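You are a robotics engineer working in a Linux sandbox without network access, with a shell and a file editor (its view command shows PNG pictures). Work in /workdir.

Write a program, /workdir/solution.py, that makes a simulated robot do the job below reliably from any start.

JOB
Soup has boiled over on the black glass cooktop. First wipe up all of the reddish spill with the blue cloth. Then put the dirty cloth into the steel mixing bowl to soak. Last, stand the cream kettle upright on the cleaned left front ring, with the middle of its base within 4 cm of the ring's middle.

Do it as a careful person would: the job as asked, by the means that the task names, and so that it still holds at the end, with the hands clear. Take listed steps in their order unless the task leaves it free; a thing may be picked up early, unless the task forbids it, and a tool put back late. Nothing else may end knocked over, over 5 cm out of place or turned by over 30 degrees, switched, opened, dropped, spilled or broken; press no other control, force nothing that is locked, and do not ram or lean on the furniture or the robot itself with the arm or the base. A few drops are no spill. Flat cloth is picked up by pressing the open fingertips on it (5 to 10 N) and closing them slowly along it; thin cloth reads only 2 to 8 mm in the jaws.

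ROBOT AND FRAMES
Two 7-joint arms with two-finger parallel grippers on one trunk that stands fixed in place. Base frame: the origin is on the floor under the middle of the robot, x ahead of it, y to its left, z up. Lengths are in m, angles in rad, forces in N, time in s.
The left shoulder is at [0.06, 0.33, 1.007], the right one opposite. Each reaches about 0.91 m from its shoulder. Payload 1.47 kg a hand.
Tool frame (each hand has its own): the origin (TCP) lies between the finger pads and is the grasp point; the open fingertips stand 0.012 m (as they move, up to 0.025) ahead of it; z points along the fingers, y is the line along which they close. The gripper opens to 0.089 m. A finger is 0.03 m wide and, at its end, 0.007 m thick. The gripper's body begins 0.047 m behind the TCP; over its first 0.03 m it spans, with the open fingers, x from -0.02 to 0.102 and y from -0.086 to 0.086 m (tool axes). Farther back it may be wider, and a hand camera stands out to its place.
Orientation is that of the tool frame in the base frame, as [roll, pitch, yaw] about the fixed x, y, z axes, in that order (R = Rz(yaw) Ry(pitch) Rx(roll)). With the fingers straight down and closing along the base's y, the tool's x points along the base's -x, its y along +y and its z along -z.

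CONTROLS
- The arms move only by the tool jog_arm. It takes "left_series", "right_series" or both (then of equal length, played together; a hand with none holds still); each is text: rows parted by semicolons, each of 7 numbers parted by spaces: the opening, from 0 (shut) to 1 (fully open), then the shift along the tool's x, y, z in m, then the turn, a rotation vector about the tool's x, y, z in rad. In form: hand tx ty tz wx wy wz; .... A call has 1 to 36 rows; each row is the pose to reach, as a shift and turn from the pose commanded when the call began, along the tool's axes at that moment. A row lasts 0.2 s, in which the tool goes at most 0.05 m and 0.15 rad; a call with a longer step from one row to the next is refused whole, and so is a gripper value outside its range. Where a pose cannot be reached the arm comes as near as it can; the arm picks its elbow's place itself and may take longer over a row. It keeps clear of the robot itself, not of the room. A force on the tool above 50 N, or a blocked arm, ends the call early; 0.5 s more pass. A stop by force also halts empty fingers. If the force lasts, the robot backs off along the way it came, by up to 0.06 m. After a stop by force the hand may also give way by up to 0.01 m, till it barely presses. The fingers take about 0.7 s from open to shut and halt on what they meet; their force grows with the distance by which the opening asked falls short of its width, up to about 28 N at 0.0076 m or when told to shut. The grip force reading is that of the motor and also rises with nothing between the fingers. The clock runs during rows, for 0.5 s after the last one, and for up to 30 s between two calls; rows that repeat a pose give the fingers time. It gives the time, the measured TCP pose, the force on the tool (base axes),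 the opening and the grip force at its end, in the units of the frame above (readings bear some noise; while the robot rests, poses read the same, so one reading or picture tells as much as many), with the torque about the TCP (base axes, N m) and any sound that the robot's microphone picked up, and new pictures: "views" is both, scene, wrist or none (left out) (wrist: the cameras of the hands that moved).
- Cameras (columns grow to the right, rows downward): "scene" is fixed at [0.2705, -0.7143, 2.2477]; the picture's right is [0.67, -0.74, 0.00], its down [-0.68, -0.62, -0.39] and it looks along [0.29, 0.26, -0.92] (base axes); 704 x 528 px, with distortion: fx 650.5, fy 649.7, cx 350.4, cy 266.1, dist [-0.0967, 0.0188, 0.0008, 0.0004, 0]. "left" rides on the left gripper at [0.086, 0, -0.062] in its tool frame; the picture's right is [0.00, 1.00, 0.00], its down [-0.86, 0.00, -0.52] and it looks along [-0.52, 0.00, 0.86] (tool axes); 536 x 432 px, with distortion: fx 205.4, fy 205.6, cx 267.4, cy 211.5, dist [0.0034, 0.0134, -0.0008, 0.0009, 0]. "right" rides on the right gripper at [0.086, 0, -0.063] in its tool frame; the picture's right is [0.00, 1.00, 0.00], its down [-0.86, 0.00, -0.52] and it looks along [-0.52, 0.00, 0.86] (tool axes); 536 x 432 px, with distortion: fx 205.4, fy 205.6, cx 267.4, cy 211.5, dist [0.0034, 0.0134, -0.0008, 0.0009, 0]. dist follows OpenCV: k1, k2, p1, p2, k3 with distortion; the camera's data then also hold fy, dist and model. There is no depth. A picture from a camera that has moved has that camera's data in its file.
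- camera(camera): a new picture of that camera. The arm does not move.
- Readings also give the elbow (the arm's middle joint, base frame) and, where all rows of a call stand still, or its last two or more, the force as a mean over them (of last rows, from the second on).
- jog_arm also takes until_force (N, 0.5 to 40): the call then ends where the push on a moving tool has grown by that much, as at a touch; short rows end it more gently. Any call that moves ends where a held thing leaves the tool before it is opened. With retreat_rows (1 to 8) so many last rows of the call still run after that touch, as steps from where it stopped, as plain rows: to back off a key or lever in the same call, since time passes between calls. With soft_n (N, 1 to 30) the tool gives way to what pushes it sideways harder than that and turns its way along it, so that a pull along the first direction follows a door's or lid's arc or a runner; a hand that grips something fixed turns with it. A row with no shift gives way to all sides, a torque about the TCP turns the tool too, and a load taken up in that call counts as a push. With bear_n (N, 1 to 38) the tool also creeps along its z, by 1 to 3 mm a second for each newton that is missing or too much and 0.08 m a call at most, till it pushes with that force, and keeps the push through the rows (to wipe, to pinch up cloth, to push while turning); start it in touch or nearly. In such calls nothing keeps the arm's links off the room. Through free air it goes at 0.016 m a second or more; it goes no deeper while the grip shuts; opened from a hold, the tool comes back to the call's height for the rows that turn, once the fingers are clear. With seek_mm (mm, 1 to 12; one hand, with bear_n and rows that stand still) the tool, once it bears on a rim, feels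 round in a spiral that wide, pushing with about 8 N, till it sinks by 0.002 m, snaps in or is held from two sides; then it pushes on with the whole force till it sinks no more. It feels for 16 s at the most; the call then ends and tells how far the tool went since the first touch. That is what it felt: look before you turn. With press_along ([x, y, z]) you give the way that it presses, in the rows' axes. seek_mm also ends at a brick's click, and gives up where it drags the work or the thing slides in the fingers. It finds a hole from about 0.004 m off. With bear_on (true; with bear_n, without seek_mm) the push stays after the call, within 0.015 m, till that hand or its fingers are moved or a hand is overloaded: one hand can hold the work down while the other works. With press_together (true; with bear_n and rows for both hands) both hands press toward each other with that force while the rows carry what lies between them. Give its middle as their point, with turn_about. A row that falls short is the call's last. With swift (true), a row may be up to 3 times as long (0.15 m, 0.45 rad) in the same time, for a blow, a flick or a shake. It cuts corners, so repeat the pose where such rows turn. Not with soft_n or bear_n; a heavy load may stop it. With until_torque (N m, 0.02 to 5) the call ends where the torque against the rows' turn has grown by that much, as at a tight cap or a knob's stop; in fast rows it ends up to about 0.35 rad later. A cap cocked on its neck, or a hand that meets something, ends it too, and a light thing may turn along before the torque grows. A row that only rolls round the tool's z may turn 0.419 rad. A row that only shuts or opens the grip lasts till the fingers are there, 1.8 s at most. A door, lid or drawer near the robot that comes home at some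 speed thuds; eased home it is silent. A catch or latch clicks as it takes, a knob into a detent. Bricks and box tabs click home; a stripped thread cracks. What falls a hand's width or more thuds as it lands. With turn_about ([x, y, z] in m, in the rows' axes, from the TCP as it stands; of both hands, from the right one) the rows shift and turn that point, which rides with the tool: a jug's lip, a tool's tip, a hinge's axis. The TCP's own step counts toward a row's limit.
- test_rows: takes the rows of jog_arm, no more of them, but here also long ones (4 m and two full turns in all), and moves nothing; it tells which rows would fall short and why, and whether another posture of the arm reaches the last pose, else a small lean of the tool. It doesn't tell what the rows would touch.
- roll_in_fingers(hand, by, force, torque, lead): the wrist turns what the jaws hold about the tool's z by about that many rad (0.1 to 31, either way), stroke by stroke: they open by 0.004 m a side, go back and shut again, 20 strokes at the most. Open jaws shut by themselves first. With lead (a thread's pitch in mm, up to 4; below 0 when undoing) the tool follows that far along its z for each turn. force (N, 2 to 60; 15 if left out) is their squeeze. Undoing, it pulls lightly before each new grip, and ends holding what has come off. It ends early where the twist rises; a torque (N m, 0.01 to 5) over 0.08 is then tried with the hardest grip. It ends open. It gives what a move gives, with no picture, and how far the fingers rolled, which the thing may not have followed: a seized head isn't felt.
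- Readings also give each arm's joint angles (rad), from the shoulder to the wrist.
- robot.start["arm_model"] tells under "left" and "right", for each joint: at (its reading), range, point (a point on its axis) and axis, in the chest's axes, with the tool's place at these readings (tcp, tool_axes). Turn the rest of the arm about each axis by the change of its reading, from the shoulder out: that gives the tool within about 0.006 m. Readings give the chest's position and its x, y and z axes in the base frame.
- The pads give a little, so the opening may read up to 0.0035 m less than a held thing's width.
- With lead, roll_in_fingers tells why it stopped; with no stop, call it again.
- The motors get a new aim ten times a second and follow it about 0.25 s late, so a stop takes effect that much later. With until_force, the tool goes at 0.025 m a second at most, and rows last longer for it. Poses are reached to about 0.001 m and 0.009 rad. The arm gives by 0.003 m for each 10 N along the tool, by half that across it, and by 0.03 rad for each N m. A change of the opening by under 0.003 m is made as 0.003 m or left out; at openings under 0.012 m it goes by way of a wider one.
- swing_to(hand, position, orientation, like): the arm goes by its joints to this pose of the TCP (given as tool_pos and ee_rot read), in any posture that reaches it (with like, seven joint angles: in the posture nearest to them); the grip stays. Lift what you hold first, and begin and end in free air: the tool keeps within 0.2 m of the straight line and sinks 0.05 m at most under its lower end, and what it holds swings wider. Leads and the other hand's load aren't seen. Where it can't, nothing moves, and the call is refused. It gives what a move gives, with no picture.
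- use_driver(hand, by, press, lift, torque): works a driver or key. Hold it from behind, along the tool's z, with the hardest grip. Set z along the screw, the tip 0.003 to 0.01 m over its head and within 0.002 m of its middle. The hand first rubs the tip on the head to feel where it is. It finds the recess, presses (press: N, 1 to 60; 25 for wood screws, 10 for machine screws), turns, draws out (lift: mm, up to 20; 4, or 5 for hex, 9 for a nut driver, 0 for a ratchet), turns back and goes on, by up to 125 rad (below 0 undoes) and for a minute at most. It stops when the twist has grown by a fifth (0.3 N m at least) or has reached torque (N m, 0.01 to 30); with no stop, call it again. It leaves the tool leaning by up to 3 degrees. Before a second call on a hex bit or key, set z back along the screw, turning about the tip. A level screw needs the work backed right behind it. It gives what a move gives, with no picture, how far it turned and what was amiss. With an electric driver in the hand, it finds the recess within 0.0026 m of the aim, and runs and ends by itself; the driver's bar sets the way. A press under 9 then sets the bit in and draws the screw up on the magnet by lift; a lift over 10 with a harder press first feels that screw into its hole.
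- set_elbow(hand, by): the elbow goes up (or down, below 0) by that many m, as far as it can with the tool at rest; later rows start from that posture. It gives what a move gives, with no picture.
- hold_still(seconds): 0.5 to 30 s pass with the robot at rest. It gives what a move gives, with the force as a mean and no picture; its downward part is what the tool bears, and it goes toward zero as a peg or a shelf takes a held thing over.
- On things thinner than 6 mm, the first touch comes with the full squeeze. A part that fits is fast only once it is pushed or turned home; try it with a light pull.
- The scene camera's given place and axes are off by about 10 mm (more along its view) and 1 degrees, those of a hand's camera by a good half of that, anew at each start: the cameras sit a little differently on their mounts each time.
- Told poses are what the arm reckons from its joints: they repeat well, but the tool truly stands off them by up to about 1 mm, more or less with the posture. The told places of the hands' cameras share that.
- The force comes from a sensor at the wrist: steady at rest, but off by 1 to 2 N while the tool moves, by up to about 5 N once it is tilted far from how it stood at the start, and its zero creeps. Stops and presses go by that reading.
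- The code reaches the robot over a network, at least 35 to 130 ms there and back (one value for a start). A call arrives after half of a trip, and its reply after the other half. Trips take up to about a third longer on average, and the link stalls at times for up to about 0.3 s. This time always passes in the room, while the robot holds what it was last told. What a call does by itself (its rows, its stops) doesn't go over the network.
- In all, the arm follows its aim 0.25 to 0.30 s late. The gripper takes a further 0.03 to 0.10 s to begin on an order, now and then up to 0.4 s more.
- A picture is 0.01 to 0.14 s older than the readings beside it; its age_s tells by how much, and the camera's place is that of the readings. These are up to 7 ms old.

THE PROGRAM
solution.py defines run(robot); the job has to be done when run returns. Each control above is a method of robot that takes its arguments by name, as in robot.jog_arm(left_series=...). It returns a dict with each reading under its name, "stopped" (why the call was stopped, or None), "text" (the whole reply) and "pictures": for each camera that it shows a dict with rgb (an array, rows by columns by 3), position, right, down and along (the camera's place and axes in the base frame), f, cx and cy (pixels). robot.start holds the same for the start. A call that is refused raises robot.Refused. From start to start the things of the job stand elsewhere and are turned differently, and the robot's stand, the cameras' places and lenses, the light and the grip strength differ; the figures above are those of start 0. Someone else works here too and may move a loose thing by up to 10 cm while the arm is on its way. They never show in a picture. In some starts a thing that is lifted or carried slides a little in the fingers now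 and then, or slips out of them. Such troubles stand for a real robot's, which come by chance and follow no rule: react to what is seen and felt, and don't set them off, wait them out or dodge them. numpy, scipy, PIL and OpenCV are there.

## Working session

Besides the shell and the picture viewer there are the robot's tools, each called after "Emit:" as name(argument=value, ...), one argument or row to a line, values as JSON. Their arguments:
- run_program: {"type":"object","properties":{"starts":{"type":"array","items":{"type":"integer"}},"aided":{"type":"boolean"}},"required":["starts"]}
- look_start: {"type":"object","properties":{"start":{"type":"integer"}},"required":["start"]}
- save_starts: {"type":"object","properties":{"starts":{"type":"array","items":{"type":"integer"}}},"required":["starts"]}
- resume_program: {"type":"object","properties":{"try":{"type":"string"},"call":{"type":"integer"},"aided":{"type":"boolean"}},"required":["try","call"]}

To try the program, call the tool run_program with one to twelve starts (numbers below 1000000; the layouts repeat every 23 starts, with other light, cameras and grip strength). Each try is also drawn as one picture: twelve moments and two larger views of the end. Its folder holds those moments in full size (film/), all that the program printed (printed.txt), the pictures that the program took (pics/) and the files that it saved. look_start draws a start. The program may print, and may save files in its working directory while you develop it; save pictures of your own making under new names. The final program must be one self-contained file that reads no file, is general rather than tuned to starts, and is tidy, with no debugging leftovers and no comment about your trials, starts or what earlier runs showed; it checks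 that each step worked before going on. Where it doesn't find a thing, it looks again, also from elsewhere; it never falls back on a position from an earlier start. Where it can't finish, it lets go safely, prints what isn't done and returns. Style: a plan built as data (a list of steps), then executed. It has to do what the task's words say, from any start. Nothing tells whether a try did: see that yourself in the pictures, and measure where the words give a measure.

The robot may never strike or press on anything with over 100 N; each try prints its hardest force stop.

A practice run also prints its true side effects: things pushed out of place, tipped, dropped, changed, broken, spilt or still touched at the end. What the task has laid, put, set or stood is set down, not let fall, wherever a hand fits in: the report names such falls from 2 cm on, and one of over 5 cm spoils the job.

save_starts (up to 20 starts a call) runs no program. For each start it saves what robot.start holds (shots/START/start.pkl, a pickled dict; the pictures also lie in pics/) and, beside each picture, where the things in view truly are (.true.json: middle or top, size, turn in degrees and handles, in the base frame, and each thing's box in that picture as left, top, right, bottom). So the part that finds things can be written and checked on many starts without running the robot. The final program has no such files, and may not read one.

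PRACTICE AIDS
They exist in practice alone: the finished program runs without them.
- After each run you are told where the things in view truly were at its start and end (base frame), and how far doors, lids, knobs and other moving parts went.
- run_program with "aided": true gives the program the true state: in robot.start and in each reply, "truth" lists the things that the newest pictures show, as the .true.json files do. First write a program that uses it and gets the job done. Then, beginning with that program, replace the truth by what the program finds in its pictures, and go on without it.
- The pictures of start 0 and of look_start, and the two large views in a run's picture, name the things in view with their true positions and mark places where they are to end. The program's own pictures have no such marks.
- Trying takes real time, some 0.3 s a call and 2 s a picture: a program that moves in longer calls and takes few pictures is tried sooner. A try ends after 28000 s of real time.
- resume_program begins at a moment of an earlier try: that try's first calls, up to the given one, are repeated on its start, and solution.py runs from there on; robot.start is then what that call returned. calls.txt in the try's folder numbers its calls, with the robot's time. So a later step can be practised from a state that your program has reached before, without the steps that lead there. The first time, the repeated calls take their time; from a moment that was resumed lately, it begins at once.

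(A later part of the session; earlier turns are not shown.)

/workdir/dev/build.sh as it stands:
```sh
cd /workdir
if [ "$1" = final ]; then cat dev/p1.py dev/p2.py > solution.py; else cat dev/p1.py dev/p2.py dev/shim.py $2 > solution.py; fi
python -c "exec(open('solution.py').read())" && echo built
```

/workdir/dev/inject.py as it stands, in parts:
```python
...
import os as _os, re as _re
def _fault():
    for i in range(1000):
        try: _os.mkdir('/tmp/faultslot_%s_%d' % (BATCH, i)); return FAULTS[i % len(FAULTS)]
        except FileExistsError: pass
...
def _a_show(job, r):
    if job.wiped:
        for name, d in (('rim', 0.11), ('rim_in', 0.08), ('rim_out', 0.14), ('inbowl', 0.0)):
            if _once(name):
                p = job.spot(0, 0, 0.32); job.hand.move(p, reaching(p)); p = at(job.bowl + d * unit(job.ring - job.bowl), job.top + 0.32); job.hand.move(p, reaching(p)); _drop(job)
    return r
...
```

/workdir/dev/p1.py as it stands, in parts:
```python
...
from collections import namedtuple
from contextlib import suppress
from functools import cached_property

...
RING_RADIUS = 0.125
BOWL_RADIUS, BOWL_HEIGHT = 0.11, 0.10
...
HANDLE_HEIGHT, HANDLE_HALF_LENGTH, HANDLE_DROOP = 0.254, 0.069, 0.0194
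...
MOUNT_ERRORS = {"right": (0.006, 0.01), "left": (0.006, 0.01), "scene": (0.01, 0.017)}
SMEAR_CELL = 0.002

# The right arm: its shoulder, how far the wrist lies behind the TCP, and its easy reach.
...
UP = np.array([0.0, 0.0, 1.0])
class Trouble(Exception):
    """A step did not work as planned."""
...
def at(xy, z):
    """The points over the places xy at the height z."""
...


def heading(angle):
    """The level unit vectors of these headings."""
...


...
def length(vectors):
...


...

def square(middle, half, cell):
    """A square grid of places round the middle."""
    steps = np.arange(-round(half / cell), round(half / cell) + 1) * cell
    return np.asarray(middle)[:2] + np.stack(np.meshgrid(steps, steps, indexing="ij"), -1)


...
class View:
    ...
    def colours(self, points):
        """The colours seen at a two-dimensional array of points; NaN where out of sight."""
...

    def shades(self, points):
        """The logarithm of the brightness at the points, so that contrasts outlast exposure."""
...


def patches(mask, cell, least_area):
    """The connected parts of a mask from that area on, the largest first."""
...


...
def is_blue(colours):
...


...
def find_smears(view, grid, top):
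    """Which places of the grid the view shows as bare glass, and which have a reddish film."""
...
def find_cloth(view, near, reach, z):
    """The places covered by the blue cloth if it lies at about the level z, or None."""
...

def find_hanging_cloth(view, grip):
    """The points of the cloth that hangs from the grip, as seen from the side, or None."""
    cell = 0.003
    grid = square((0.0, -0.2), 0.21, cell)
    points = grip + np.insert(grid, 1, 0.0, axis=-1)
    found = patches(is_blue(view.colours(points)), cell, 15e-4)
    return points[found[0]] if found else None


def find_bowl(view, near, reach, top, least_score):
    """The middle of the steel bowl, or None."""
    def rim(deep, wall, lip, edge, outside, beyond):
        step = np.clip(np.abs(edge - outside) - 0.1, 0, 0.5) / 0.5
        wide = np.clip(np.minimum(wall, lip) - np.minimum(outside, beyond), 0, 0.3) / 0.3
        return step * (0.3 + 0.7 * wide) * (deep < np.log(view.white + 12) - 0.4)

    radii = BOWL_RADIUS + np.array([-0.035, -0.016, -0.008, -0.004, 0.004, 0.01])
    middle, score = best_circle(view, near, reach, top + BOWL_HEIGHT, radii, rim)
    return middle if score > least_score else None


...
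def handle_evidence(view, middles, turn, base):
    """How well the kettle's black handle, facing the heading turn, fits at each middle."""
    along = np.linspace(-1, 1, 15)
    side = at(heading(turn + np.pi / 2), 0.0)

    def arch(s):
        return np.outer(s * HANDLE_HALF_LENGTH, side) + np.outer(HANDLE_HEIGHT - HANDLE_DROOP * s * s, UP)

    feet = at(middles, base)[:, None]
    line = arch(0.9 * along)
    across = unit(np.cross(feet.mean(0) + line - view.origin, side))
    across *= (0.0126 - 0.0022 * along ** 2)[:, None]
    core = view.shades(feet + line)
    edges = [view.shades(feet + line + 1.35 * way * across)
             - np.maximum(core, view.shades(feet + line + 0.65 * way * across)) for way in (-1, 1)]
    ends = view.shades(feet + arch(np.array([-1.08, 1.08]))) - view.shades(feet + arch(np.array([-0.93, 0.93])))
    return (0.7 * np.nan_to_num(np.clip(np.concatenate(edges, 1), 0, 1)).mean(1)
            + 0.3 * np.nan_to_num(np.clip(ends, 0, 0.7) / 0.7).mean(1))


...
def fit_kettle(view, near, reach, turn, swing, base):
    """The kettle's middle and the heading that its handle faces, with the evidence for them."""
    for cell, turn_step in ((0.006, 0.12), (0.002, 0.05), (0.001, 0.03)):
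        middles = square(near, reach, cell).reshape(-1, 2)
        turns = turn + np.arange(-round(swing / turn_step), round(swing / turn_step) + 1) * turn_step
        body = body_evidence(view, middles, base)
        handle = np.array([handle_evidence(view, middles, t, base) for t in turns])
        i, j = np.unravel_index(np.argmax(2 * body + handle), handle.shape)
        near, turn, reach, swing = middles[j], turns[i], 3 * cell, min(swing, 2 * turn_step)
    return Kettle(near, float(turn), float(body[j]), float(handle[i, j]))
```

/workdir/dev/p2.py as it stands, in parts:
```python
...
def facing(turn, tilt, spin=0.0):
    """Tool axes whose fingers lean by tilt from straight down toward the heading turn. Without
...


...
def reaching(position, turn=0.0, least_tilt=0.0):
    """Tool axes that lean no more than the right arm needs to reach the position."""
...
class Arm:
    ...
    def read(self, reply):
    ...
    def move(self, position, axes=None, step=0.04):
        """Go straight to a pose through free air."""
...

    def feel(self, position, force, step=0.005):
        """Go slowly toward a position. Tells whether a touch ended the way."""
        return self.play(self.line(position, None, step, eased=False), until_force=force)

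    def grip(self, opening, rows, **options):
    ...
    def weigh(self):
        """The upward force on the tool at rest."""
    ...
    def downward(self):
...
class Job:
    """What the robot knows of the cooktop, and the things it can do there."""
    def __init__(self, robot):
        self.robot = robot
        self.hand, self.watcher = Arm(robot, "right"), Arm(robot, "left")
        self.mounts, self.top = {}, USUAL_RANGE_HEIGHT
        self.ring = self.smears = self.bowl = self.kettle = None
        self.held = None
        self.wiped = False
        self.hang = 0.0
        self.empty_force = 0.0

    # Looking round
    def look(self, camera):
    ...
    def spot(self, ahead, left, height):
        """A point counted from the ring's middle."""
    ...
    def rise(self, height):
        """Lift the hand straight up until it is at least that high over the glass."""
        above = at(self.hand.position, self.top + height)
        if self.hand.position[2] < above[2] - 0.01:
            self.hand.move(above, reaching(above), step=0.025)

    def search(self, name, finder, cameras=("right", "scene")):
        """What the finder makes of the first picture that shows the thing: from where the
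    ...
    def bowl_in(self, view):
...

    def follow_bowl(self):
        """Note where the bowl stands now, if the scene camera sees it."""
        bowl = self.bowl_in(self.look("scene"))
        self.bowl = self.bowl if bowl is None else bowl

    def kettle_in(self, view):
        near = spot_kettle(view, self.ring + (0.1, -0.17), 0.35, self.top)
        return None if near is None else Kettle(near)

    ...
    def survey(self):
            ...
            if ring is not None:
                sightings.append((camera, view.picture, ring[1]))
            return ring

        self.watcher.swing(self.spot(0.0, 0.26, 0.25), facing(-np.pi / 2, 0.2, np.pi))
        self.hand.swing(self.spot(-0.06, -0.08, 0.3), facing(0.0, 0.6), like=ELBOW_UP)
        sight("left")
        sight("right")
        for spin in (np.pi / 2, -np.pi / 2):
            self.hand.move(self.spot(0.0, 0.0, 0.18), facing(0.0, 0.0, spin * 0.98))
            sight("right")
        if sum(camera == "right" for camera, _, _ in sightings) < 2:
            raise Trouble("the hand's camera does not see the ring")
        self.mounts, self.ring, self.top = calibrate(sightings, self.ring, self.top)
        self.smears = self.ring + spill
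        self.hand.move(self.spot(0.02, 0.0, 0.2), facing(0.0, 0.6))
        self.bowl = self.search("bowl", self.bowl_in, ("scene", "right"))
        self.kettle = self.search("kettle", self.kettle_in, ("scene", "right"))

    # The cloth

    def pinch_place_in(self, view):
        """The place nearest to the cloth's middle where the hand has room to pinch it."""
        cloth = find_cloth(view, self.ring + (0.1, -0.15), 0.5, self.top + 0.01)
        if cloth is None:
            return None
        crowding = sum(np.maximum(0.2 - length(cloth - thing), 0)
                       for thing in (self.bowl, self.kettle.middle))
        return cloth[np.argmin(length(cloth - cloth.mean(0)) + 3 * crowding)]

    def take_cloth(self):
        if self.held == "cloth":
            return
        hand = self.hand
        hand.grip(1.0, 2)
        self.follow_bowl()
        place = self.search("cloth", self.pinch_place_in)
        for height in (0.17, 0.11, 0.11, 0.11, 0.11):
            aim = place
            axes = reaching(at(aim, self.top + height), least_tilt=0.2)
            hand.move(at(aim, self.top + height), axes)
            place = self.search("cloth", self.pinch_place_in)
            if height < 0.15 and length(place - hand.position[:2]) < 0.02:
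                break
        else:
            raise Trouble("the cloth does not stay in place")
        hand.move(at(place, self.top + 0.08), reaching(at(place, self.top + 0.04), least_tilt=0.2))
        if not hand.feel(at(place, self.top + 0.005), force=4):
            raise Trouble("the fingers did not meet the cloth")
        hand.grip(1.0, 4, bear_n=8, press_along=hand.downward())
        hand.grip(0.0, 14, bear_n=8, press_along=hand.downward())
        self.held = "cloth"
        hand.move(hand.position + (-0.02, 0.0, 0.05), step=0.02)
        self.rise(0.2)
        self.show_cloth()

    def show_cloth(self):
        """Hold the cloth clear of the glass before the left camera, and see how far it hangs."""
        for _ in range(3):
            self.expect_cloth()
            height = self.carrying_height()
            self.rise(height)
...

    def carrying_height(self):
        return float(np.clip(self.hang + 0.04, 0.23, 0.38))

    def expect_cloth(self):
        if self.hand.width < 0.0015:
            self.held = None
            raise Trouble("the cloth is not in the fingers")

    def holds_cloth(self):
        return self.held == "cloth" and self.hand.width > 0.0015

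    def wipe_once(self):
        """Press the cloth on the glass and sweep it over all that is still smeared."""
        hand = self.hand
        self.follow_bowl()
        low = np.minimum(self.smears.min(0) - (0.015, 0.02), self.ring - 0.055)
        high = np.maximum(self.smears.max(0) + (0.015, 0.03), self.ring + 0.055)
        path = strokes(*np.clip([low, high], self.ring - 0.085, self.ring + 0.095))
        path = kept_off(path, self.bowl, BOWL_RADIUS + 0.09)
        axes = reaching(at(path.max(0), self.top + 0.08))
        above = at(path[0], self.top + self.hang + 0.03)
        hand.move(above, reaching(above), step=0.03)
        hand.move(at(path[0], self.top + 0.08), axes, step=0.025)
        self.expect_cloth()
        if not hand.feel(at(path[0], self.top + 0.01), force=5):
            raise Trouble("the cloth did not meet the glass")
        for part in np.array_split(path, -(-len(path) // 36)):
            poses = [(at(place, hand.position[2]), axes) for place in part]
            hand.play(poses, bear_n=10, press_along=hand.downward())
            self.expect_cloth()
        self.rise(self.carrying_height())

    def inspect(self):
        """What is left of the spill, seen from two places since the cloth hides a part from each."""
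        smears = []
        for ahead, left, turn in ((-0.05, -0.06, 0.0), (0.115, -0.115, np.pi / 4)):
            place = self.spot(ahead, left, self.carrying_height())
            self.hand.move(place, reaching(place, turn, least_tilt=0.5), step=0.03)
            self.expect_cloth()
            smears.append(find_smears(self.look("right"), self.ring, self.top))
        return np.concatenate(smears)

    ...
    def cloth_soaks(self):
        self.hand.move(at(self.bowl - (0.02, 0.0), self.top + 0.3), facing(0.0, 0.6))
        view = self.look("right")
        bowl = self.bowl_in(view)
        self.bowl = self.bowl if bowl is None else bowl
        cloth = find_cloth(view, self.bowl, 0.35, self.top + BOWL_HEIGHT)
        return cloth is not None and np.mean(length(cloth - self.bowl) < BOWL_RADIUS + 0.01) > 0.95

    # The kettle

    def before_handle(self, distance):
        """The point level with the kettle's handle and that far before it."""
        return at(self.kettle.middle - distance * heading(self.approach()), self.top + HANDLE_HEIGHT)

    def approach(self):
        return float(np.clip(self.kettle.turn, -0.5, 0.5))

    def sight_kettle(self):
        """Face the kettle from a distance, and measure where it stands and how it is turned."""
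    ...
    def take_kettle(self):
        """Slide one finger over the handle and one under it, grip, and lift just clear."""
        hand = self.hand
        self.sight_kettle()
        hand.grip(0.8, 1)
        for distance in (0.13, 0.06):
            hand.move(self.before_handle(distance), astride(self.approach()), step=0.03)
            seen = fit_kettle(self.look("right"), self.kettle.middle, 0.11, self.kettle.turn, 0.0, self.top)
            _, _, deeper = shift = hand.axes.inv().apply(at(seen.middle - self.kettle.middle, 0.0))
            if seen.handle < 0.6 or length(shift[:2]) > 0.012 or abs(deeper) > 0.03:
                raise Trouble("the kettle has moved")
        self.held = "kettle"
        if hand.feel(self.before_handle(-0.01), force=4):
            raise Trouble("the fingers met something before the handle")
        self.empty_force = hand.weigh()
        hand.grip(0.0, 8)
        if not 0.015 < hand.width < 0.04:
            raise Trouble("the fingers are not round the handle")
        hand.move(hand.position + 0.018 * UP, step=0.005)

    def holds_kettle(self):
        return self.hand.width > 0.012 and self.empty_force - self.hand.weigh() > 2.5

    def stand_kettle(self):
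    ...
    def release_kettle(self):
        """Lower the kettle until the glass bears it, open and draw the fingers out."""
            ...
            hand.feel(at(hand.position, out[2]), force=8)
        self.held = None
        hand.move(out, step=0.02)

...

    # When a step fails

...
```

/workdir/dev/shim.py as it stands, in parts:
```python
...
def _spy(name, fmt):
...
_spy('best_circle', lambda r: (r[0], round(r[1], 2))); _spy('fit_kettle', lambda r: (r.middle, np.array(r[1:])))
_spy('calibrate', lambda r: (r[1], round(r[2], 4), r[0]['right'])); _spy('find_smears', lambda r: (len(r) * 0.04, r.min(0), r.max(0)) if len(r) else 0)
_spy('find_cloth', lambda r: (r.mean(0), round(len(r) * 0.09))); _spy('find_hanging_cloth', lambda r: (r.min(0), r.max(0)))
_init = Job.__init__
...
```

View /workdir/dev/s.jpg

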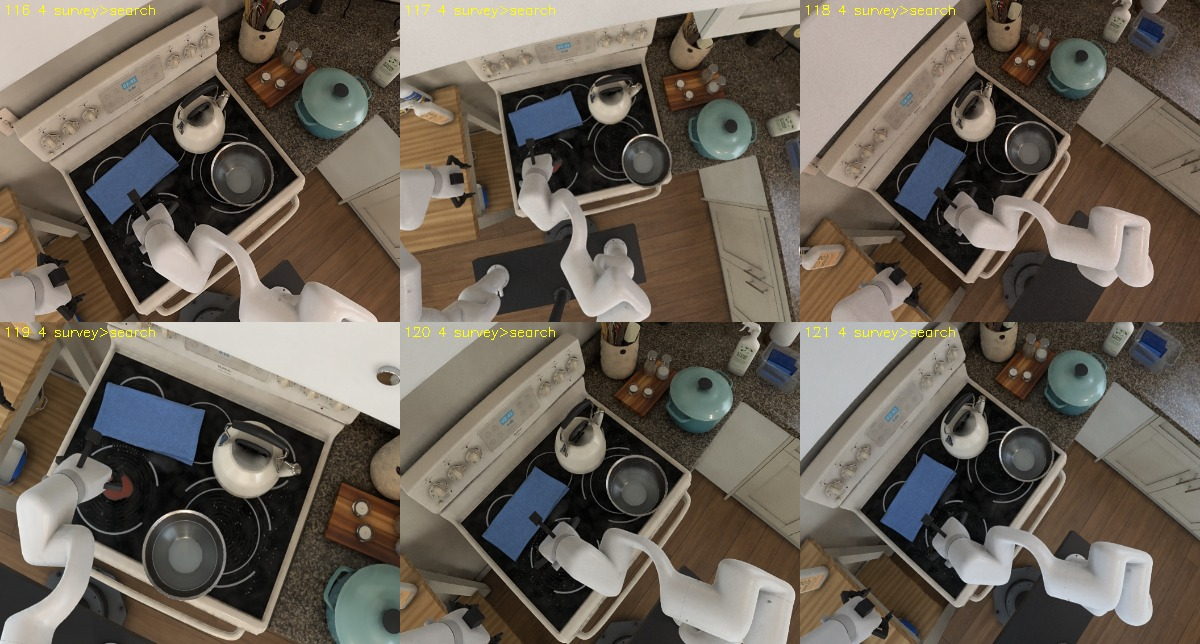

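```bash
cd /workdir && python - <<'E'
p1=open('dev/p1.py').read(); p2=open('dev/p2.py').read()
def sub(s,a,b):
    assert s.count(a)==1,(s.count(a),a); return s.replace(a,b)
def between(s,a,b,new):
    i=s.index(a); j=s.index(b,i) if b else len(s); return s[:i]+new+s[j:]

p1=between(p1,'def find_hanging_cloth','def find_bowl','''def measure_hanging_cloth(view, grip):
    """From the side: how far ahead of the grip the cloth's middle hangs, and how far down it
    reaches. A cloth that does not hang down into the picture is a short bunch."""
    cell = 0.003
    grid = square((0.0, -0.2), 0.21, cell)
    found = patches(is_blue(view.colours(grip + np.insert(grid, 1, 0.0, axis=-1))), cell, 15e-4)
    ahead, height = grid[found[0]].T if found else np.zeros((2, 1))
    return (ahead.min() + ahead.max()) / 2, max(-height.min(), 0.12)


''')
p1=sub(p1,'''        return np.outer(s * HANDLE_HALF_LENGTH, side) + np.outer(HANDLE_HEIGHT - HANDLE_DROOP * s * s, UP)
''','''        heights = HANDLE_HEIGHT - HANDLE_DROOP * np.square(s)
        return HANDLE_HALF_LENGTH * np.outer(s, side) + np.outer(heights, UP)
''')
p1=sub(p1,'''    ends = view.shades(feet + arch(np.array([-1.08, 1.08]))) - view.shades(feet + arch(np.array([-0.93, 0.93])))
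''','''    ends = view.shades(feet + arch([-1.08, 1.08])) - view.shades(feet + arch([-0.93, 0.93]))
''')
p1=sub(p1,'''    edges = [view.shades(feet + line + 1.35 * way * across)
             - np.maximum(core, view.shades(feet + line + 0.65 * way * across)) for way in (-1, 1)]
''','''    edges = [view.shades(feet + line + 1.35 * half)
             - np.maximum(core, view.shades(feet + line + 0.65 * half))
             for half in (-across, across)]
''')
p1=sub(p1,'''        turns = turn + np.arange(-round(swing / turn_step), round(swing / turn_step) + 1) * turn_step
''','''        turns = turn + steps(swing, turn_step)
''')
p1=sub(p1,'''def square(middle, half, cell):
    """A square grid of places round the middle."""
    steps = np.arange(-round(half / cell), round(half / cell) + 1) * cell
    return np.asarray(middle)[:2] + np.stack(np.meshgrid(steps, steps, indexing="ij"), -1)
''','''def steps(half, step):
    """Even steps from -half to half."""
    return np.arange(-round(half / step), round(half / step) + 1) * step


def square(middle, half, cell):
    """A square grid of places round the middle."""
    side = steps(half, cell)
    return np.asarray(middle)[:2] + np.stack(np.meshgrid(side, side, indexing="ij"), -1)
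''')
p1=sub(p1,'SMEAR_CELL = 0.002\n','')
open('dev/p1.py','w').write(p1)

p2=sub(p2,'''        self.wiped = False
        self.hang = 0.0
        self.empty_force = 0.0
''','''        self.clean_looks = 0
        self.lead = self.hang = 0.0
        self.empty_force = 0.0
''')
p2=between(p2,'    def follow_bowl','    def kettle_in','''    def follow_bowl(self, cameras=("scene",)):
        """Note where the bowl stands now, if one of the cameras sees it."""
        for camera in cameras:
            bowl = self.bowl_in(self.look(camera))
            if bowl is not None:
                self.bowl = bowl
                break

''')
p2=sub(p2,'''        for spin in (np.pi / 2, -np.pi / 2):
            self.hand.move(self.spot(0.0, 0.0, 0.18), facing(0.0, 0.0, spin * 0.98))
''','''        for spin in (1.54, -1.54):
            self.hand.move(self.spot(0.0, 0.0, 0.18), facing(0.0, 0.0, spin))
''')
p2=sub(p2,'''        self.kettle = self.search("kettle", self.kettle_in, ("scene", "right"))

    # The cloth
''','''        self.kettle = self.search("kettle", self.kettle_in, ("scene", "right"))

    def is_surveyed(self):
        return self.kettle is not None

    # The cloth
''')
p2=between(p2,'    def pinch_place_in','    def carrying_height','''    def pinch_place_in(self, view):
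        """The place nearest to the cloth's middle where the hand has room to pinch it."""
        cloth = find_cloth(view, self.ring + (0.1, -0.15), 0.5, self.top + 0.01)
        if cloth is None:
            return None
        room = np.minimum(length(cloth - self.bowl) + 0.03, length(cloth - self.kettle.middle))
        best = np.argmin(length(cloth - cloth.mean(0)) + 3 * np.maximum(0.21 - room, 0))
        return cloth[best] if room[best] > 0.18 else None

    def pinch_axes(self, position):
        """Tool axes for pinching; beside the bowl, the hand turns its narrow side to it."""
        ahead, left = position[:2] - self.bowl
        turn = np.clip(np.arctan2(left, ahead), -1.5, 1.5) if np.hypot(ahead, left) < 0.23 else 0.0
        return reaching(position, turn, least_tilt=0.2)

    def take_cloth(self):
        """Close in on the cloth, press the fingertips on it, shut them slowly and lift."""
        hand = self.hand
        self.free_hand()
        hand.grip(1.0, 2)
        self.follow_bowl()
        place = self.search("place to pinch the cloth", self.pinch_place_in)
        for height in (0.17, 0.11, 0.11, 0.11, 0.11):
            above = at(place, self.top + height)
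            hand.move(above, self.pinch_axes(above))
            place = self.search("place to pinch the cloth", self.pinch_place_in)
            if height < 0.15 and length(place - hand.position[:2]) < 0.02:
                break
        else:
            raise Trouble("the cloth does not stay in place")
        hand.move(at(place, self.top + 0.08), self.pinch_axes(at(place, self.top + 0.04)))
        if not hand.feel(at(place, self.top + 0.005), force=4):
            raise Trouble("the fingers did not meet the cloth")
        hand.grip(1.0, 4, bear_n=8, press_along=hand.downward())
        self.held = "cloth"
        hand.grip(0.0, 14, bear_n=8, press_along=hand.downward())
        hand.move(hand.position + (-0.02, 0.0, 0.05), step=0.02)
        self.show_cloth()

    def show_cloth(self):
        """Hold the cloth clear of the glass before the left camera, and see how it hangs."""
        for _ in range(3):
            height = self.carrying_height()
            self.rise(height)
            self.expect_cloth()
            self.hand.carry(self.spot(0.06, 0.0, height))
            self.lead, self.hang = measure_hanging_cloth(self.look("left"), self.hand.position)
            if self.hang < height - 0.02:
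                break

''')
p2=between(p2,'    def expect_cloth','    def wipe_once','''    def holds_cloth(self):
        return self.held == "cloth" and self.hand.width > 0.0015

    def expect_cloth(self):
        if not self.holds_cloth():
            raise Trouble("the cloth is not in the fingers")

''')
p2=sub(p2,'''        above = at(path[0], self.top + self.hang + 0.03)
        hand.move(above, reaching(above), step=0.03)
''','''        hand.carry(at(path[0], self.top + self.hang + 0.03))
''')
p2=between(p2,'    def inspect','    # The kettle','''    def inspect(self, agreement):
        """Hold the cloth aside and look at the whole ring. Gives the places that look smeared
        to more than that share of the cameras that see them."""
        grid = square(self.ring, RING_RADIUS + 0.025, 0.002)
        radius = length(grid - self.ring)
        looks = []
        for ahead, left, turn in ((0.115, -0.115, np.pi / 4), (-0.05, -0.06, 0.0)):
            self.hand.carry(self.spot(ahead, left, self.carrying_height()), turn, least_tilt=0.5)
            self.expect_cloth()
            looks += [find_smears(self.look(camera), grid, self.top) for camera in MOUNT_ERRORS]
            seen, smeared = np.sum(looks, 0)
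            if np.mean(seen[radius < RING_RADIUS - 0.02] > 0) > 0.93:
                return grid[(smeared > agreement * seen) & (radius < RING_RADIUS + 0.01)]
        raise Trouble("the ring is hidden")

    def wipe(self):
        """Wipe until the glass looks clean twice running. What outlasts several passes may be
        a reflection, so it then counts only if most cameras see it."""
        for agreement in 4 * [0.0] + 4 * [0.5]:
            if self.is_wiped():
                break
            self.wipe_once()
            smears = self.inspect(agreement)
            if len(smears) > 0:
                self.smears, self.clean_looks = smears, 0
            else:
                self.clean_looks += 1

    def is_wiped(self):
        return self.clean_looks >= 2

    def over_bowl(self, height):
        """The point from which the cloth hangs over the middle of the bowl."""
        return at(self.bowl - (np.clip(self.lead, -0.015, 0.015), 0.0), self.top + height)

    def hover_over_bowl(self, height):
        """Carry the cloth over the bowl. Tells whether the bowl is still there."""
        aim = self.bowl
        self.hand.carry(self.over_bowl(height))
        self.expect_cloth()
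        self.follow_bowl(("right", "scene"))
        return length(self.bowl - aim) < 0.02

    def soak_cloth(self):
        """Lower the hanging cloth into the middle of the bowl until it rests, and let it go."""
        hand = self.hand
        self.show_cloth()
        clear = BOWL_HEIGHT + self.hang + 0.03
        self.bowl = self.search("bowl", self.bowl_in, ("scene", "right"))
        hand.carry(self.spot(0.0, 0.0, clear))
        for _ in range(5):
            if self.hover_over_bowl(clear) and self.hover_over_bowl(BOWL_HEIGHT + 0.09):
                break
            self.rise(clear)
        else:
            raise Trouble("the bowl does not stay in place")
        hand.move(self.over_bowl(BOWL_HEIGHT + 0.01), step=0.02)
        hand.feel(self.over_bowl(BOWL_HEIGHT - 0.03), force=3)
        self.release_cloth()

    def release_cloth(self):
        self.hand.grip(0.7, 6)
        self.held = None
        self.rise(0.2)

    def cloth_soaks(self):
        self.hand.move(at(self.bowl - (0.02, 0.0), self.top + 0.3), facing(0.0, 0.6))
        self.hand.grip(1.0, 4)
        self.follow_bowl(("right", "scene"))
        cloth = find_cloth(self.look("right"), self.bowl, 0.35, self.top + BOWL_HEIGHT)
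        return cloth is not None and np.mean(length(cloth - self.bowl) < BOWL_RADIUS + 0.01) > 0.95

''')
p2=sub(p2,'''        return at(self.kettle.middle - distance * heading(self.approach()), self.top + HANDLE_HEIGHT)
''','''        place = self.kettle.middle - distance * heading(self.approach())
        return at(place, self.top + HANDLE_HEIGHT)
''')
p2=sub(p2,'''        hand = self.hand
        self.sight_kettle()
        hand.grip(0.8, 1)
''','''        hand = self.hand
        self.free_hand()
        self.sight_kettle()
        hand.grip(0.8, 1)
''')
p2=between(p2,'            seen = fit_kettle(self.look("right"), self.kettle.middle, 0.11','        self.held = "kettle"','''            seen = fit_kettle(self.look("right"), middle, 0.11, turn, 0.0, self.top)
            _, aside, deeper = np.abs(hand.axes.inv().apply(at(seen.middle - middle, 0.0)))
            if seen.handle < 0.6 or aside > 0.012 or deeper > 0.03:
                raise Trouble("the kettle has moved")
''')
p2=sub(p2,'''        hand.grip(0.8, 1)
        for distance''','''        middle, turn = self.kettle.middle, self.kettle.turn
        hand.grip(0.8, 1)
        for distance''')
p2=sub(p2,'''    def feel(self''','''    def carry(self, position, turn=0.0, least_tilt=0.0):
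        """Go gently to a position, with the fingers as near to straight down as they can be."""
        self.move(position, reaching(position, turn, least_tilt), step=0.03)

    def feel(self''')
p2=sub(p2,'''            self.hand.move(above, reaching(above), step=0.025)
''','''            self.hand.carry(above)
''')
p2=between(p2,'    # When a step fails',None,'''    # Between steps

    def free_hand(self):
        """Set down what the hand still holds, and lift it clear."""
        if self.held == "kettle":
            self.release_kettle()
        self.rise(0.2)
        if self.holds_cloth():
            self.hand.carry(self.spot(0.18, 0.0, 0.21))
            self.hand.feel(self.spot(0.18, 0.0, 0.02), force=4)
            self.release_cloth()
        self.held = None


# A step that fails sends the plan back by so many steps.
Step = namedtuple("Step", "goal act check back")

PLAN = [
    Step("find the spill, its ring, the bowl and the kettle", Job.survey, Job.is_surveyed, back=0),
    Step("pick up the cloth", Job.take_cloth, Job.holds_cloth, back=0),
    Step("wipe up the spill", Job.wipe, Job.is_wiped, back=1),
    Step("put the cloth into the bowl", Job.soak_cloth, Job.cloth_soaks, back=2),
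    Step("pick up the kettle", Job.take_kettle, Job.holds_kettle, back=0),
    Step("stand the kettle on the ring", Job.stand_kettle, Job.kettle_stands, back=1),
]
MOST_SETBACKS = 12


def attempt(job, step):
    """Carry out a step and check it; failing that, free the hand and check once more."""
    for action in (step.act, Job.free_hand):
        try:
            action(job)
            if step.check(job):
                return True
        except (Trouble, job.robot.Refused) as trouble:
            print(f"Trouble while trying to {step.goal}: {trouble}")
    return False


def run(robot):
    job, index, setbacks = Job(robot), 0, 0
    while index < len(PLAN) and setbacks <= MOST_SETBACKS:
        if attempt(job, PLAN[index]):
            index += 1
        else:
            print(f"Did not manage to {PLAN[index].goal}.")
            index, setbacks = index - PLAN[index].back, setbacks + 1
    undone = [step.goal for step in PLAN[index:] if step.act is not Job.wipe or not job.is_wiped()]
    print(f"Not done: {'; '.join(undone)}." if undone else "The job is done.")
''')
open('dev/p2.py','w').write(p2)
p1=open('dev/p1.py').read(); p1=sub(p1,'from contextlib import suppress\n',''); open('dev/p1.py','w').write(p1)

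s=open('dev/shim.py').read()
s=sub(s,"_spy('find_smears', lambda r: (len(r) * 0.04, r.min(0), r.max(0)) if len(r) else 0)","_spy('find_smears', lambda r: (round(r[0].mean(), 2), round(r[1].sum() * 0.04, 1)))")
s=sub(s,"_spy('find_hanging_cloth', lambda r: (r.min(0), r.max(0)))","_spy('measure_hanging_cloth', lambda r: np.array(r))")
open('dev/shim.py','w').write(s)
s=open('dev/inject.py').read()
s=sub(s,'if job.wiped:','if job.is_wiped():')
s=between(s,'def _fault','_F = {}','')
open('dev/inject.py','w').write(s)
E
cp dev/inject.py dev/inj.py; echo "FAULTS = ['spill','rim_in','rim_out','inbowl','offx','kx','kz','rim']" >> dev/inj.py
sh dev/build.sh dev dev/inj.py; awk 'length>100{print FILENAME": "FNR": "length}' dev/p1.py dev/p2.py; python -m pyflakes solution.py 2>&1 | head
```

```text
built
python3.13: No module named pyflakes
```

```bash
cd /workdir && python - <<'E'
p2=open('dev/p2.py').read()
def sub(s,a,b):
    assert s.count(a)==1,(s.count(a),a); return s.replace(a,b)
p2=sub(p2,'''        return self.hand.width > 0.012 and self.empty_force - self.hand.weigh() > 2.5
''','''        gripped = self.held == "kettle" and self.hand.width > 0.012
        return gripped and self.empty_force - self.hand.weigh() > 2.5
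''')
i=p2.index('def run(robot):')
p2=p2[:i]+'''def run(robot):
    job = Job(robot)
    index = reached = setbacks = 0
    while index < len(PLAN) and setbacks <= MOST_SETBACKS:
        step = PLAN[index]
        if attempt(job, step):
            index += 1
            reached = max(reached, index)
        else:
            print(f"Did not manage to {step.goal}.")
            index -= step.back
            setbacks += 1
    undone = "; ".join(step.goal for step in PLAN[reached:])
    print(f"Not done: {undone}." if undone else "The job is done.")
'''
open('dev/p2.py','w').write(p2)
E
sh dev/build.sh dev dev/inj.py; head -3 runs/015_start127/printed.txt
```

```text
built
FAULT spill /workdir/runs/015_start127
DROPPED at [ 0.596 -0.161  1.147]
Could not wipe up the spill: the cloth is not in the fingers
```

Emit:
run_program(
  starts=[136,137,138,139,140,141,142,143],
  aided=true,
)

```text
start 136: the program ran to its end; ended at 230 s after 121 calls; force stops 0; side effects: none; picture: runs/016_start136/film.png
truly, at the start (base frame, m): blue microfiber cloth middle [0.802, -0.119, 0.921], its own corners [[0.737, -0.293, 0.918], [0.75, -0.292, 0.925], [0.706, 0.027, 0.924], [0.704, 0.028, 0.918]], 52% lying open; steel mixing bowl middle [0.548, -0.479, 0.965], turned 165.0 degrees; stovetop kettle middle [0.81, -0.458, 1.05], turned -90.0 degrees; left front ring top [0.586, -0.111, 0.915], turned -90.0 degrees
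truly, at the end (base frame, m): blue microfiber cloth middle [0.549, -0.48, 0.956], its own corners [[0.479, -0.475, 0.945], [0.504, -0.499, 0.925], [0.474, -0.494, 0.958], [0.483, -0.485, 0.948]], 17% lying open; steel mixing bowl middle [0.548, -0.479, 0.965], turned 165.0 degrees; stovetop kettle middle [0.586, -0.134, 1.05], turned -90.0 degrees; left front ring top [0.586, -0.111, 0.915], turned -90.0 degrees; kettle lid middle [0.586, -0.117, 1.062], turned -90.0 degrees; kettle whistle cap middle [0.587, -0.24, 1.045], turned to -0.0 degrees (shut 0.0, open 70.0); power boost button middle [0.974, 0.06, 1.082], slid to -0.0 (shut 0.0, open 0.003); left front knob middle [0.978, 0.031, 1.127], turned to 0.0 degrees (shut 0.0, open 300.0); white scrub sponge middle [0.632, 0.5, 0.914]
truly, parts that move: power boost button slides from 0 (shut) to 3 (open) mm: -0 at the start, -0 to -0 on the way, -0 at the end; left front knob turns from 0 (shut) to 300 (open) degrees: 0 at the start, 0 to 0 on the way, 0 at the end; oven heat knob turns from 0 (shut) to 300 (open) degrees: 0 at the start, 0 to 0 on the way, 0 at the end; left rear knob turns from 0 (shut) to 300 (open) degrees: 0 at the start, 0 to 0 on the way, 0 at the end; panel lock key slides from 0 (shut) to 2 (open) mm: -0 at the start, -0 to -0 on the way, -0 at the end; clear key slides from 0 (shut) to 2 (open) mm: -0 at the start, -0 to -0 on the way, -0 at the end; bake key slides from 0 (shut) to 2 (open) mm: -0 at the start, -0 to -0 on the way, -0 at the end; oven light key slides from 0 (shut) to 2 (open) mm: -0 at the start, -0 to -0 on the way, -0 at the end
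FAULT spill /workdir/runs/016_start136
DROPPED at [ 0.645 -0.111  1.146]
Trouble while trying to wipe up the spill: the cloth is not in the fingers
Did not manage to wipe up the spill.
The job is done.

start 137: the program ran to its end; ended at 217 s after 98 calls; force stops 0; side effects: none; picture: runs/016_start137/film.png
truly, at the start (base frame, m): blue microfiber cloth middle [0.752, -0.169, 0.921], its own corners [[0.687, -0.343, 0.918], [0.7, -0.342, 0.925], [0.656, -0.023, 0.924], [0.654, -0.022, 0.918]], 52% lying open; steel mixing bowl middle [0.442, -0.496, 0.965], turned -82.0 degrees; stovetop kettle middle [0.76, -0.508, 1.05], turned -90.0 degrees; left front ring top [0.536, -0.161, 0.915], turned -90.0 degrees
truly, at the end (base frame, m): blue microfiber cloth middle [0.455, -0.462, 0.966], its own corners [[0.414, -0.484, 0.922], [0.417, -0.492, 0.925], [0.371, -0.438, 0.981], [0.393, -0.427, 0.965]], 16% lying open; steel mixing bowl middle [0.442, -0.496, 0.965], turned -82.0 degrees; stovetop kettle middle [0.533, -0.18, 1.05], turned -91.0 degrees; left front ring top [0.536, -0.161, 0.915], turned -90.0 degrees; kettle lid middle [0.534, -0.162, 1.062], turned -91.0 degrees; kettle whistle cap middle [0.532, -0.285, 1.045], turned to -0.0 degrees (shut 0.0, open 70.0); power boost button middle [0.924, 0.01, 1.082], slid to -0.0 (shut 0.0, open 0.003); left front knob middle [0.928, -0.019, 1.127], turned to 0.0 degrees (shut 0.0, open 300.0); cooktop spray bottle middle [0.874, 0.346, 1.022], turned -84.0 degrees; left rear knob middle [0.927, -0.094, 1.127], turned to 0.0 degrees (shut 0.0, open 300.0)
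truly, parts that move: power boost button slides from 0 (shut) to 3 (open) mm: -0 at the start, -0 to -0 on the way, -0 at the end; left front knob turns from 0 (shut) to 300 (open) degrees: 0 at the start, 0 to 0 on the way, 0 at the end; left rear knob turns from 0 (shut) to 300 (open) degrees: 0 at the start, 0 to 0 on the way, 0 at the end; oven heat knob turns from 0 (shut) to 300 (open) degrees: 0 at the start, 0 to 0 on the way, 0 at the end; panel lock key slides from 0 (shut) to 2 (open) mm: -0 at the start, -0 to -0 on the way, -0 at the end; clear key slides from 0 (shut) to 2 (open) mm: -0 at the start, -0 to -0 on the way, -0 at the end; bake key slides from 0 (shut) to 2 (open) mm: -0 at the start, -0 to -0 on the way, -0 at the end; oven light key slides from 0 (shut) to 2 (open) mm: -0 at the start, -0 to -0 on the way, -0 at the end
FAULT rim_in /workdir/runs/016_start137
DROPPED at [ 0.468 -0.419  1.234]
Trouble while trying to put the cloth into the bowl: the cloth is not in the fingers
The job is done.

start 138: the program ran to its end; ended at 255 s after 128 calls; force stops 0; side effects: none; picture: runs/016_start138/film.png
truly, at the start (base frame, m): blue microfiber cloth middle [0.752, -0.169, 0.921], its own corners [[0.687, -0.343, 0.918], [0.7, -0.342, 0.925], [0.656, -0.023, 0.924], [0.654, -0.022, 0.918]], 52% lying open; steel mixing bowl middle [0.496, -0.448, 0.965], turned 22.0 degrees; stovetop kettle middle [0.76, -0.508, 1.05], turned -90.0 degrees; left front ring top [0.536, -0.161, 0.915], turned -90.0 degrees
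truly, at the end (base frame, m): blue microfiber cloth middle [0.485, -0.448, 0.959], its own corners [[0.467, -0.381, 0.95], [0.452, -0.395, 0.945], [0.473, -0.419, 0.922], [0.459, -0.391, 0.955]], 15% lying open; steel mixing bowl middle [0.496, -0.448, 0.965], turned 21.0 degrees; stovetop kettle middle [0.537, -0.181, 1.05], turned -87.0 degrees; left front ring top [0.536, -0.161, 0.915], turned -90.0 degrees; kettle lid middle [0.537, -0.163, 1.062], turned -87.0 degrees; kettle whistle cap middle [0.543, -0.286, 1.045], turned to -0.0 degrees (shut 0.0, open 70.0); power boost button middle [0.924, 0.01, 1.082], slid to -0.0 (shut 0.0, open 0.003); left front knob middle [0.928, -0.019, 1.127], turned to 0.0 degrees (shut 0.0, open 300.0); white scrub sponge middle [0.582, 0.45, 0.914]; left rear knob middle [0.927, -0.094, 1.127], turned to 0.0 degrees (shut 0.0, open 300.0); cooktop spray bottle middle [0.874, 0.346, 1.022], turned -84.0 degrees
truly, parts that move: power boost button slides from 0 (shut) to 3 (open) mm: -0 at the start, -0 to -0 on the way, -0 at the end; left front knob turns from 0 (shut) to 300 (open) degrees: 0 at the start, 0 to 0 on the way, 0 at the end; left rear knob turns from 0 (shut) to 300 (open) degrees: 0 at the start, 0 to 0 on the way, 0 at the end; cooktop spray trigger turns from 0 (shut) to 24 (open) degrees: -0 at the start, -0 to -0 on the way, -0 at the end; oven heat knob turns from 0 (shut) to 300 (open) degrees: 0 at the start, 0 to 0 on the way, 0 at the end; panel lock key slides from 0 (shut) to 2 (open) mm: -0 at the start, -0 to -0 on the way, -0 at the end; clear key slides from 0 (shut) to 2 (open) mm: -0 at the start, -0 to -0 on the way, -0 at the end; bake key slides from 0 (shut) to 2 (open) mm: -0 at the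 start, -0 to -0 on the way, -0 at the end
FAULT rim_out /workdir/runs/016_start138
DROPPED at [ 0.518 -0.312  1.236]
Trouble while trying to put the cloth into the bowl: the cloth is not in the fingers
Did not manage to put the cloth into the bowl.
The job is done.

start 139: the program ran to its end; ended at 213 s after 98 calls; force stops 0; side effects: none; picture: runs/016_start139/film.png
truly, at the start (base frame, m): blue microfiber cloth middle [0.752, -0.119, 0.921], its own corners [[0.687, -0.293, 0.918], [0.7, -0.292, 0.925], [0.656, 0.027, 0.924], [0.654, 0.028, 0.918]], 52% lying open; steel mixing bowl middle [0.506, -0.444, 0.965], turned 84.0 degrees; stovetop kettle middle [0.76, -0.458, 1.05], turned -90.0 degrees; left front ring top [0.536, -0.111, 0.915], turned -90.0 degrees
truly, at the end (base frame, m): blue microfiber cloth middle [0.505, -0.439, 0.955], its own corners [[0.444, -0.459, 0.941], [0.452, -0.488, 0.946], [0.433, -0.45, 0.95], [0.447, -0.431, 0.936]], 17% lying open; steel mixing bowl middle [0.506, -0.444, 0.965], turned 84.0 degrees; stovetop kettle middle [0.538, -0.128, 1.05], turned -84.0 degrees; left front ring top [0.536, -0.111, 0.915], turned -90.0 degrees; kettle lid middle [0.536, -0.11, 1.062], turned -84.0 degrees; kettle whistle cap middle [0.548, -0.233, 1.045], turned to -0.0 degrees (shut 0.0, open 70.0); power boost button middle [0.924, 0.06, 1.082], slid to -0.0 (shut 0.0, open 0.003); left front knob middle [0.928, 0.031, 1.127], turned to 0.0 degrees (shut 0.0, open 300.0); white scrub sponge middle [0.582, 0.5, 0.914]; left rear knob middle [0.927, -0.044, 1.127], turned to 0.0 degrees (shut 0.0, open 300.0)
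truly, parts that move: power boost button slides from 0 (shut) to 3 (open) mm: -0 at the start, -0 to -0 on the way, -0 at the end; left front knob turns from 0 (shut) to 300 (open) degrees: 0 at the start, 0 to 0 on the way, 0 at the end; left rear knob turns from 0 (shut) to 300 (open) degrees: 0 at the start, 0 to 0 on the way, 0 at the end; oven heat knob turns from 0 (shut) to 300 (open) degrees: 0 at the start, 0 to 0 on the way, 0 at the end; panel lock key slides from 0 (shut) to 2 (open) mm: -0 at the start, -0 to -0 on the way, -0 at the end; clear key slides from 0 (shut) to 2 (open) mm: -0 at the start, -0 to -0 on the way, -0 at the end; bake key slides from 0 (shut) to 2 (open) mm: -0 at the start, -0 to -0 on the way, -0 at the end; oven light key slides from 0 (shut) to 2 (open) mm: -0 at the start, -0 to -0 on the way, -0 at the end
FAULT inbowl /workdir/runs/016_start139
DROPPED at [ 0.507 -0.444  1.236]
Trouble while trying to put the cloth into the bowl: the cloth is not in the fingers
The job is done.

start 140: the program ran to its end; ended at 254 s after 122 calls; force stops 0; side effects: none; picture: runs/016_start140/film.png
truly, at the start (base frame, m): blue microfiber cloth middle [0.752, -0.119, 0.921], its own corners [[0.687, -0.293, 0.918], [0.7, -0.292, 0.925], [0.656, 0.027, 0.924], [0.654, 0.028, 0.918]], 52% lying open; steel mixing bowl middle [0.458, -0.536, 0.965], turned 92.0 degrees; stovetop kettle middle [0.76, -0.458, 1.05], turned -90.0 degrees; left front ring top [0.536, -0.111, 0.915], turned -90.0 degrees
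truly, at the end (base frame, m): blue microfiber cloth middle [0.467, -0.527, 0.954], its own corners [[0.401, -0.516, 0.951], [0.403, -0.539, 0.941], [0.389, -0.53, 0.945], [0.394, -0.544, 0.941]], 15% lying open; steel mixing bowl middle [0.458, -0.536, 0.965], turned 92.0 degrees; stovetop kettle middle [0.538, -0.132, 1.05], turned -89.0 degrees; left front ring top [0.536, -0.111, 0.915], turned -90.0 degrees; kettle lid middle [0.535, -0.117, 1.062], turned -89.0 degrees; kettle whistle cap middle [0.54, -0.237, 1.045], turned to -0.0 degrees (shut 0.0, open 70.0); power boost button middle [0.924, 0.06, 1.082], slid to -0.0 (shut 0.0, open 0.003); left front knob middle [0.928, 0.031, 1.127], turned to 0.0 degrees (shut 0.0, open 300.0); left rear knob middle [0.927, -0.044, 1.127], turned to 0.0 degrees (shut 0.0, open 300.0); cooktop spray trigger middle [0.87, 0.437, 1.111], turned to -0.0 degrees (shut 0.0, open 24.0); cooktop spray bottle middle [0.874, 0.396, 1.022], turned -84.0 degrees; white scrub sponge middle [0.582, 0.5, 0.914]
truly, parts that move: power boost button slides from 0 (shut) to 3 (open) mm: -0 at the start, -0 to -0 on the way, -0 at the end; left front knob turns from 0 (shut) to 300 (open) degrees: 0 at the start, 0 to 0 on the way, 0 at the end; left rear knob turns from 0 (shut) to 300 (open) degrees: 0 at the start, 0 to 0 on the way, 0 at the end; oven heat knob turns from 0 (shut) to 300 (open) degrees: 0 at the start, 0 to 0 on the way, 0 at the end; panel lock key slides from 0 (shut) to 2 (open) mm: -0 at the start, -0 to -0 on the way, -0 at the end; bake key slides from 0 (shut) to 2 (open) mm: -0 at the start, -0 to -0 on the way, -0 at the end; clear key slides from 0 (shut) to 2 (open) mm: -0 at the start, -0 to -0 on the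 way, -0 at the end; oven light key slides from 0 (shut) to 2 (open) mm: -0 at the start, -0 to -0 on the way, -0 at the end
FAULT offx /workdir/runs/016_start140
Trouble while trying to stand the kettle on the ring: stopped in row 12 (right hand): the held thing left the tool; the commanded pose is now the measured one
Did not manage to stand the kettle on the ring.
The job is done.

start 141: the program ran to its end; ended at 209 s after 101 calls; force stops 0; side effects: none; picture: runs/016_start141/film.png
truly, at the start (base frame, m): blue microfiber cloth middle [0.802, -0.119, 0.921], its own corners [[0.737, -0.293, 0.918], [0.75, -0.292, 0.925], [0.706, 0.027, 0.924], [0.704, 0.028, 0.918]], 52% lying open; steel mixing bowl middle [0.514, -0.471, 0.965], turned -92.0 degrees; stovetop kettle middle [0.81, -0.458, 1.05], turned -90.0 degrees; left front ring top [0.586, -0.111, 0.915], turned -90.0 degrees
truly, at the end (base frame, m): blue microfiber cloth middle [0.505, -0.465, 0.955], its own corners [[0.434, -0.504, 0.969], [0.437, -0.51, 0.966], [0.425, -0.45, 0.981], [0.448, -0.438, 0.95]], 17% lying open; steel mixing bowl middle [0.514, -0.471, 0.965], turned -92.0 degrees; stovetop kettle middle [0.588, -0.13, 1.05], turned -88.0 degrees; left front ring top [0.586, -0.111, 0.915], turned -90.0 degrees; kettle lid middle [0.587, -0.112, 1.062], turned -88.0 degrees; kettle whistle cap middle [0.592, -0.235, 1.045], turned to -0.0 degrees (shut 0.0, open 70.0); power boost button middle [0.974, 0.06, 1.082], slid to -0.0 (shut 0.0, open 0.003); left front knob middle [0.978, 0.031, 1.127], turned to 0.0 degrees (shut 0.0, open 300.0); white scrub sponge middle [0.632, 0.5, 0.914]; left rear knob middle [0.977, -0.044, 1.127], turned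 to 0.0 degrees (shut 0.0, open 300.0)
truly, parts that move: power boost button slides from 0 (shut) to 3 (open) mm: -0 at the start, -0 to -0 on the way, -0 at the end; left front knob turns from 0 (shut) to 300 (open) degrees: 0 at the start, 0 to 0 on the way, 0 at the end; left rear knob turns from 0 (shut) to 300 (open) degrees: 0 at the start, 0 to 0 on the way, 0 at the end; cooktop spray trigger turns from 0 (shut) to 24 (open) degrees: -0 at the start, -0 to -0 on the way, -0 at the end; oven heat knob turns from 0 (shut) to 300 (open) degrees: 0 at the start, 0 to 0 on the way, 0 at the end; panel lock key slides from 0 (shut) to 2 (open) mm: -0 at the start, -0 to -0 on the way, -0 at the end; clear key slides from 0 (shut) to 2 (open) mm: -0 at the start, -0 to -0 on the way, -0 at the end; bake key slides from 0 (shut) to 2 (open) mm: -0 at the start, -0 to -0 on the way, -0 at the end
FAULT kx /workdir/runs/016_start141
The job is done.

start 142: the program ran to its end; ended at 215 s after 101 calls; force stops 0; side effects: none; picture: runs/016_start142/film.png
truly, at the start (base frame, m): blue microfiber cloth middle [0.752, -0.169, 0.921], its own corners [[0.687, -0.343, 0.918], [0.7, -0.342, 0.925], [0.656, -0.023, 0.924], [0.654, -0.022, 0.918]], 52% lying open; steel mixing bowl middle [0.452, -0.426, 0.965], turned -176.0 degrees; stovetop kettle middle [0.76, -0.508, 1.05], turned -90.0 degrees; left front ring top [0.536, -0.161, 0.915], turned -90.0 degrees
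truly, at the end (base frame, m): blue microfiber cloth middle [0.454, -0.418, 0.954], its own corners [[0.385, -0.46, 0.951], [0.39, -0.448, 0.952], [0.369, -0.418, 0.962], [0.388, -0.411, 0.942]], 15% lying open; steel mixing bowl middle [0.452, -0.426, 0.965], turned -176.0 degrees; stovetop kettle middle [0.538, -0.181, 1.05], turned -89.0 degrees; left front ring top [0.536, -0.161, 0.915], turned -90.0 degrees; kettle lid middle [0.538, -0.163, 1.062], turned -89.0 degrees; kettle whistle cap middle [0.541, -0.286, 1.045], turned to -0.0 degrees (shut 0.0, open 70.0); power boost button middle [0.924, 0.01, 1.082], slid to -0.0 (shut 0.0, open 0.003); left front knob middle [0.928, -0.019, 1.127], turned to 0.0 degrees (shut 0.0, open 300.0); white scrub sponge middle [0.582, 0.45, 0.914]; left rear knob middle [0.927, -0.094, 1.127], turned to 0.0 degrees (shut 0.0, open 300.0)
truly, parts that move: power boost button slides from 0 (shut) to 3 (open) mm: -0 at the start, -0 to -0 on the way, -0 at the end; left front knob turns from 0 (shut) to 300 (open) degrees: 0 at the start, 0 to 0 on the way, 0 at the end; left rear knob turns from 0 (shut) to 300 (open) degrees: 0 at the start, 0 to 0 on the way, 0 at the end; oven heat knob turns from 0 (shut) to 300 (open) degrees: 0 at the start, 0 to 0 on the way, 0 at the end; panel lock key slides from 0 (shut) to 2 (open) mm: -0 at the start, -0 to -0 on the way, -0 at the end; clear key slides from 0 (shut) to 2 (open) mm: -0 at the start, -0 to -0 on the way, -0 at the end; bake key slides from 0 (shut) to 2 (open) mm: -0 at the start, -0 to -0 on the way, -0 at the end; oven light key slides from 0 (shut) to 2 (open) mm: -0 at the start, -0 to -0 on the way, -0 at the end
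FAULT kz /workdir/runs/016_start142
The job is done.

start 143: the program ran to its end; ended at 252 s after 128 calls; force stops 0; side effects: none; picture: runs/016_start143/film.png
truly, at the start (base frame, m): blue microfiber cloth middle [0.752, -0.169, 0.921], its own corners [[0.687, -0.343, 0.918], [0.7, -0.342, 0.925], [0.656, -0.023, 0.924], [0.654, -0.022, 0.918]], 52% lying open; steel mixing bowl middle [0.482, -0.491, 0.965], turned 3.0 degrees; stovetop kettle middle [0.76, -0.508, 1.05], turned -90.0 degrees; left front ring top [0.536, -0.161, 0.915], turned -90.0 degrees
truly, at the end (base frame, m): blue microfiber cloth middle [0.475, -0.498, 0.956], its own corners [[0.479, -0.452, 0.957], [0.497, -0.446, 0.969], [0.477, -0.508, 0.921], [0.424, -0.443, 0.951]], 14% lying open; steel mixing bowl middle [0.482, -0.491, 0.965], turned 3.0 degrees; stovetop kettle middle [0.537, -0.181, 1.05], turned -90.0 degrees; left front ring top [0.536, -0.161, 0.915], turned -90.0 degrees; kettle lid middle [0.537, -0.163, 1.062], turned -90.0 degrees; kettle whistle cap middle [0.536, -0.286, 1.045], turned to -0.0 degrees (shut 0.0, open 70.0); power boost button middle [0.924, 0.01, 1.082], slid to -0.0 (shut 0.0, open 0.003); left front knob middle [0.928, -0.019, 1.127], turned to 0.0 degrees (shut 0.0, open 300.0); white scrub sponge middle [0.582, 0.45, 0.914]; left rear knob middle [0.927, -0.094, 1.127], turned to 0.0 degrees (shut 0.0, open 300.0); cooktop spray trigger middle [0.869, 0.388, 1.111], turned to -0.0 degrees (shut 0.0, open 24.0); cooktop spray bottle middle [0.874, 0.346, 1.022], turned -84.0 degrees
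truly, parts that move: power boost button slides from 0 (shut) to 3 (open) mm: -0 at the start, -0 to -0 on the way, -0 at the end; left front knob turns from 0 (shut) to 300 (open) degrees: 0 at the start, 0 to 0 on the way, 0 at the end; left rear knob turns from 0 (shut) to 300 (open) degrees: 0 at the start, 0 to 0 on the way, 0 at the end; cooktop spray trigger turns from 0 (shut) to 24 (open) degrees: -0 at the start, -0 to -0 on the way, -0 at the end; oven heat knob turns from 0 (shut) to 300 (open) degrees: 0 at the start, 0 to 0 on the way, 0 at the end; panel lock key slides from 0 (shut) to 2 (open) mm: -0 at the start, -0 to -0 on the way, -0 at the end; clear key slides from 0 (shut) to 2 (open) mm: -0 at the start, -0 to -0 on the way, -0 at the end; bake key slides from 0 (shut) to 2 (open) mm: -0 at the start, -0 to -0 on the way, -0 at the end
FAULT rim /workdir/runs/016_start143
DROPPED at [ 0.499 -0.384  1.234]
Trouble while trying to put the cloth into the bowl: the cloth is not in the fingers
Did not manage to put the cloth into the bowl.
The job is done.
```

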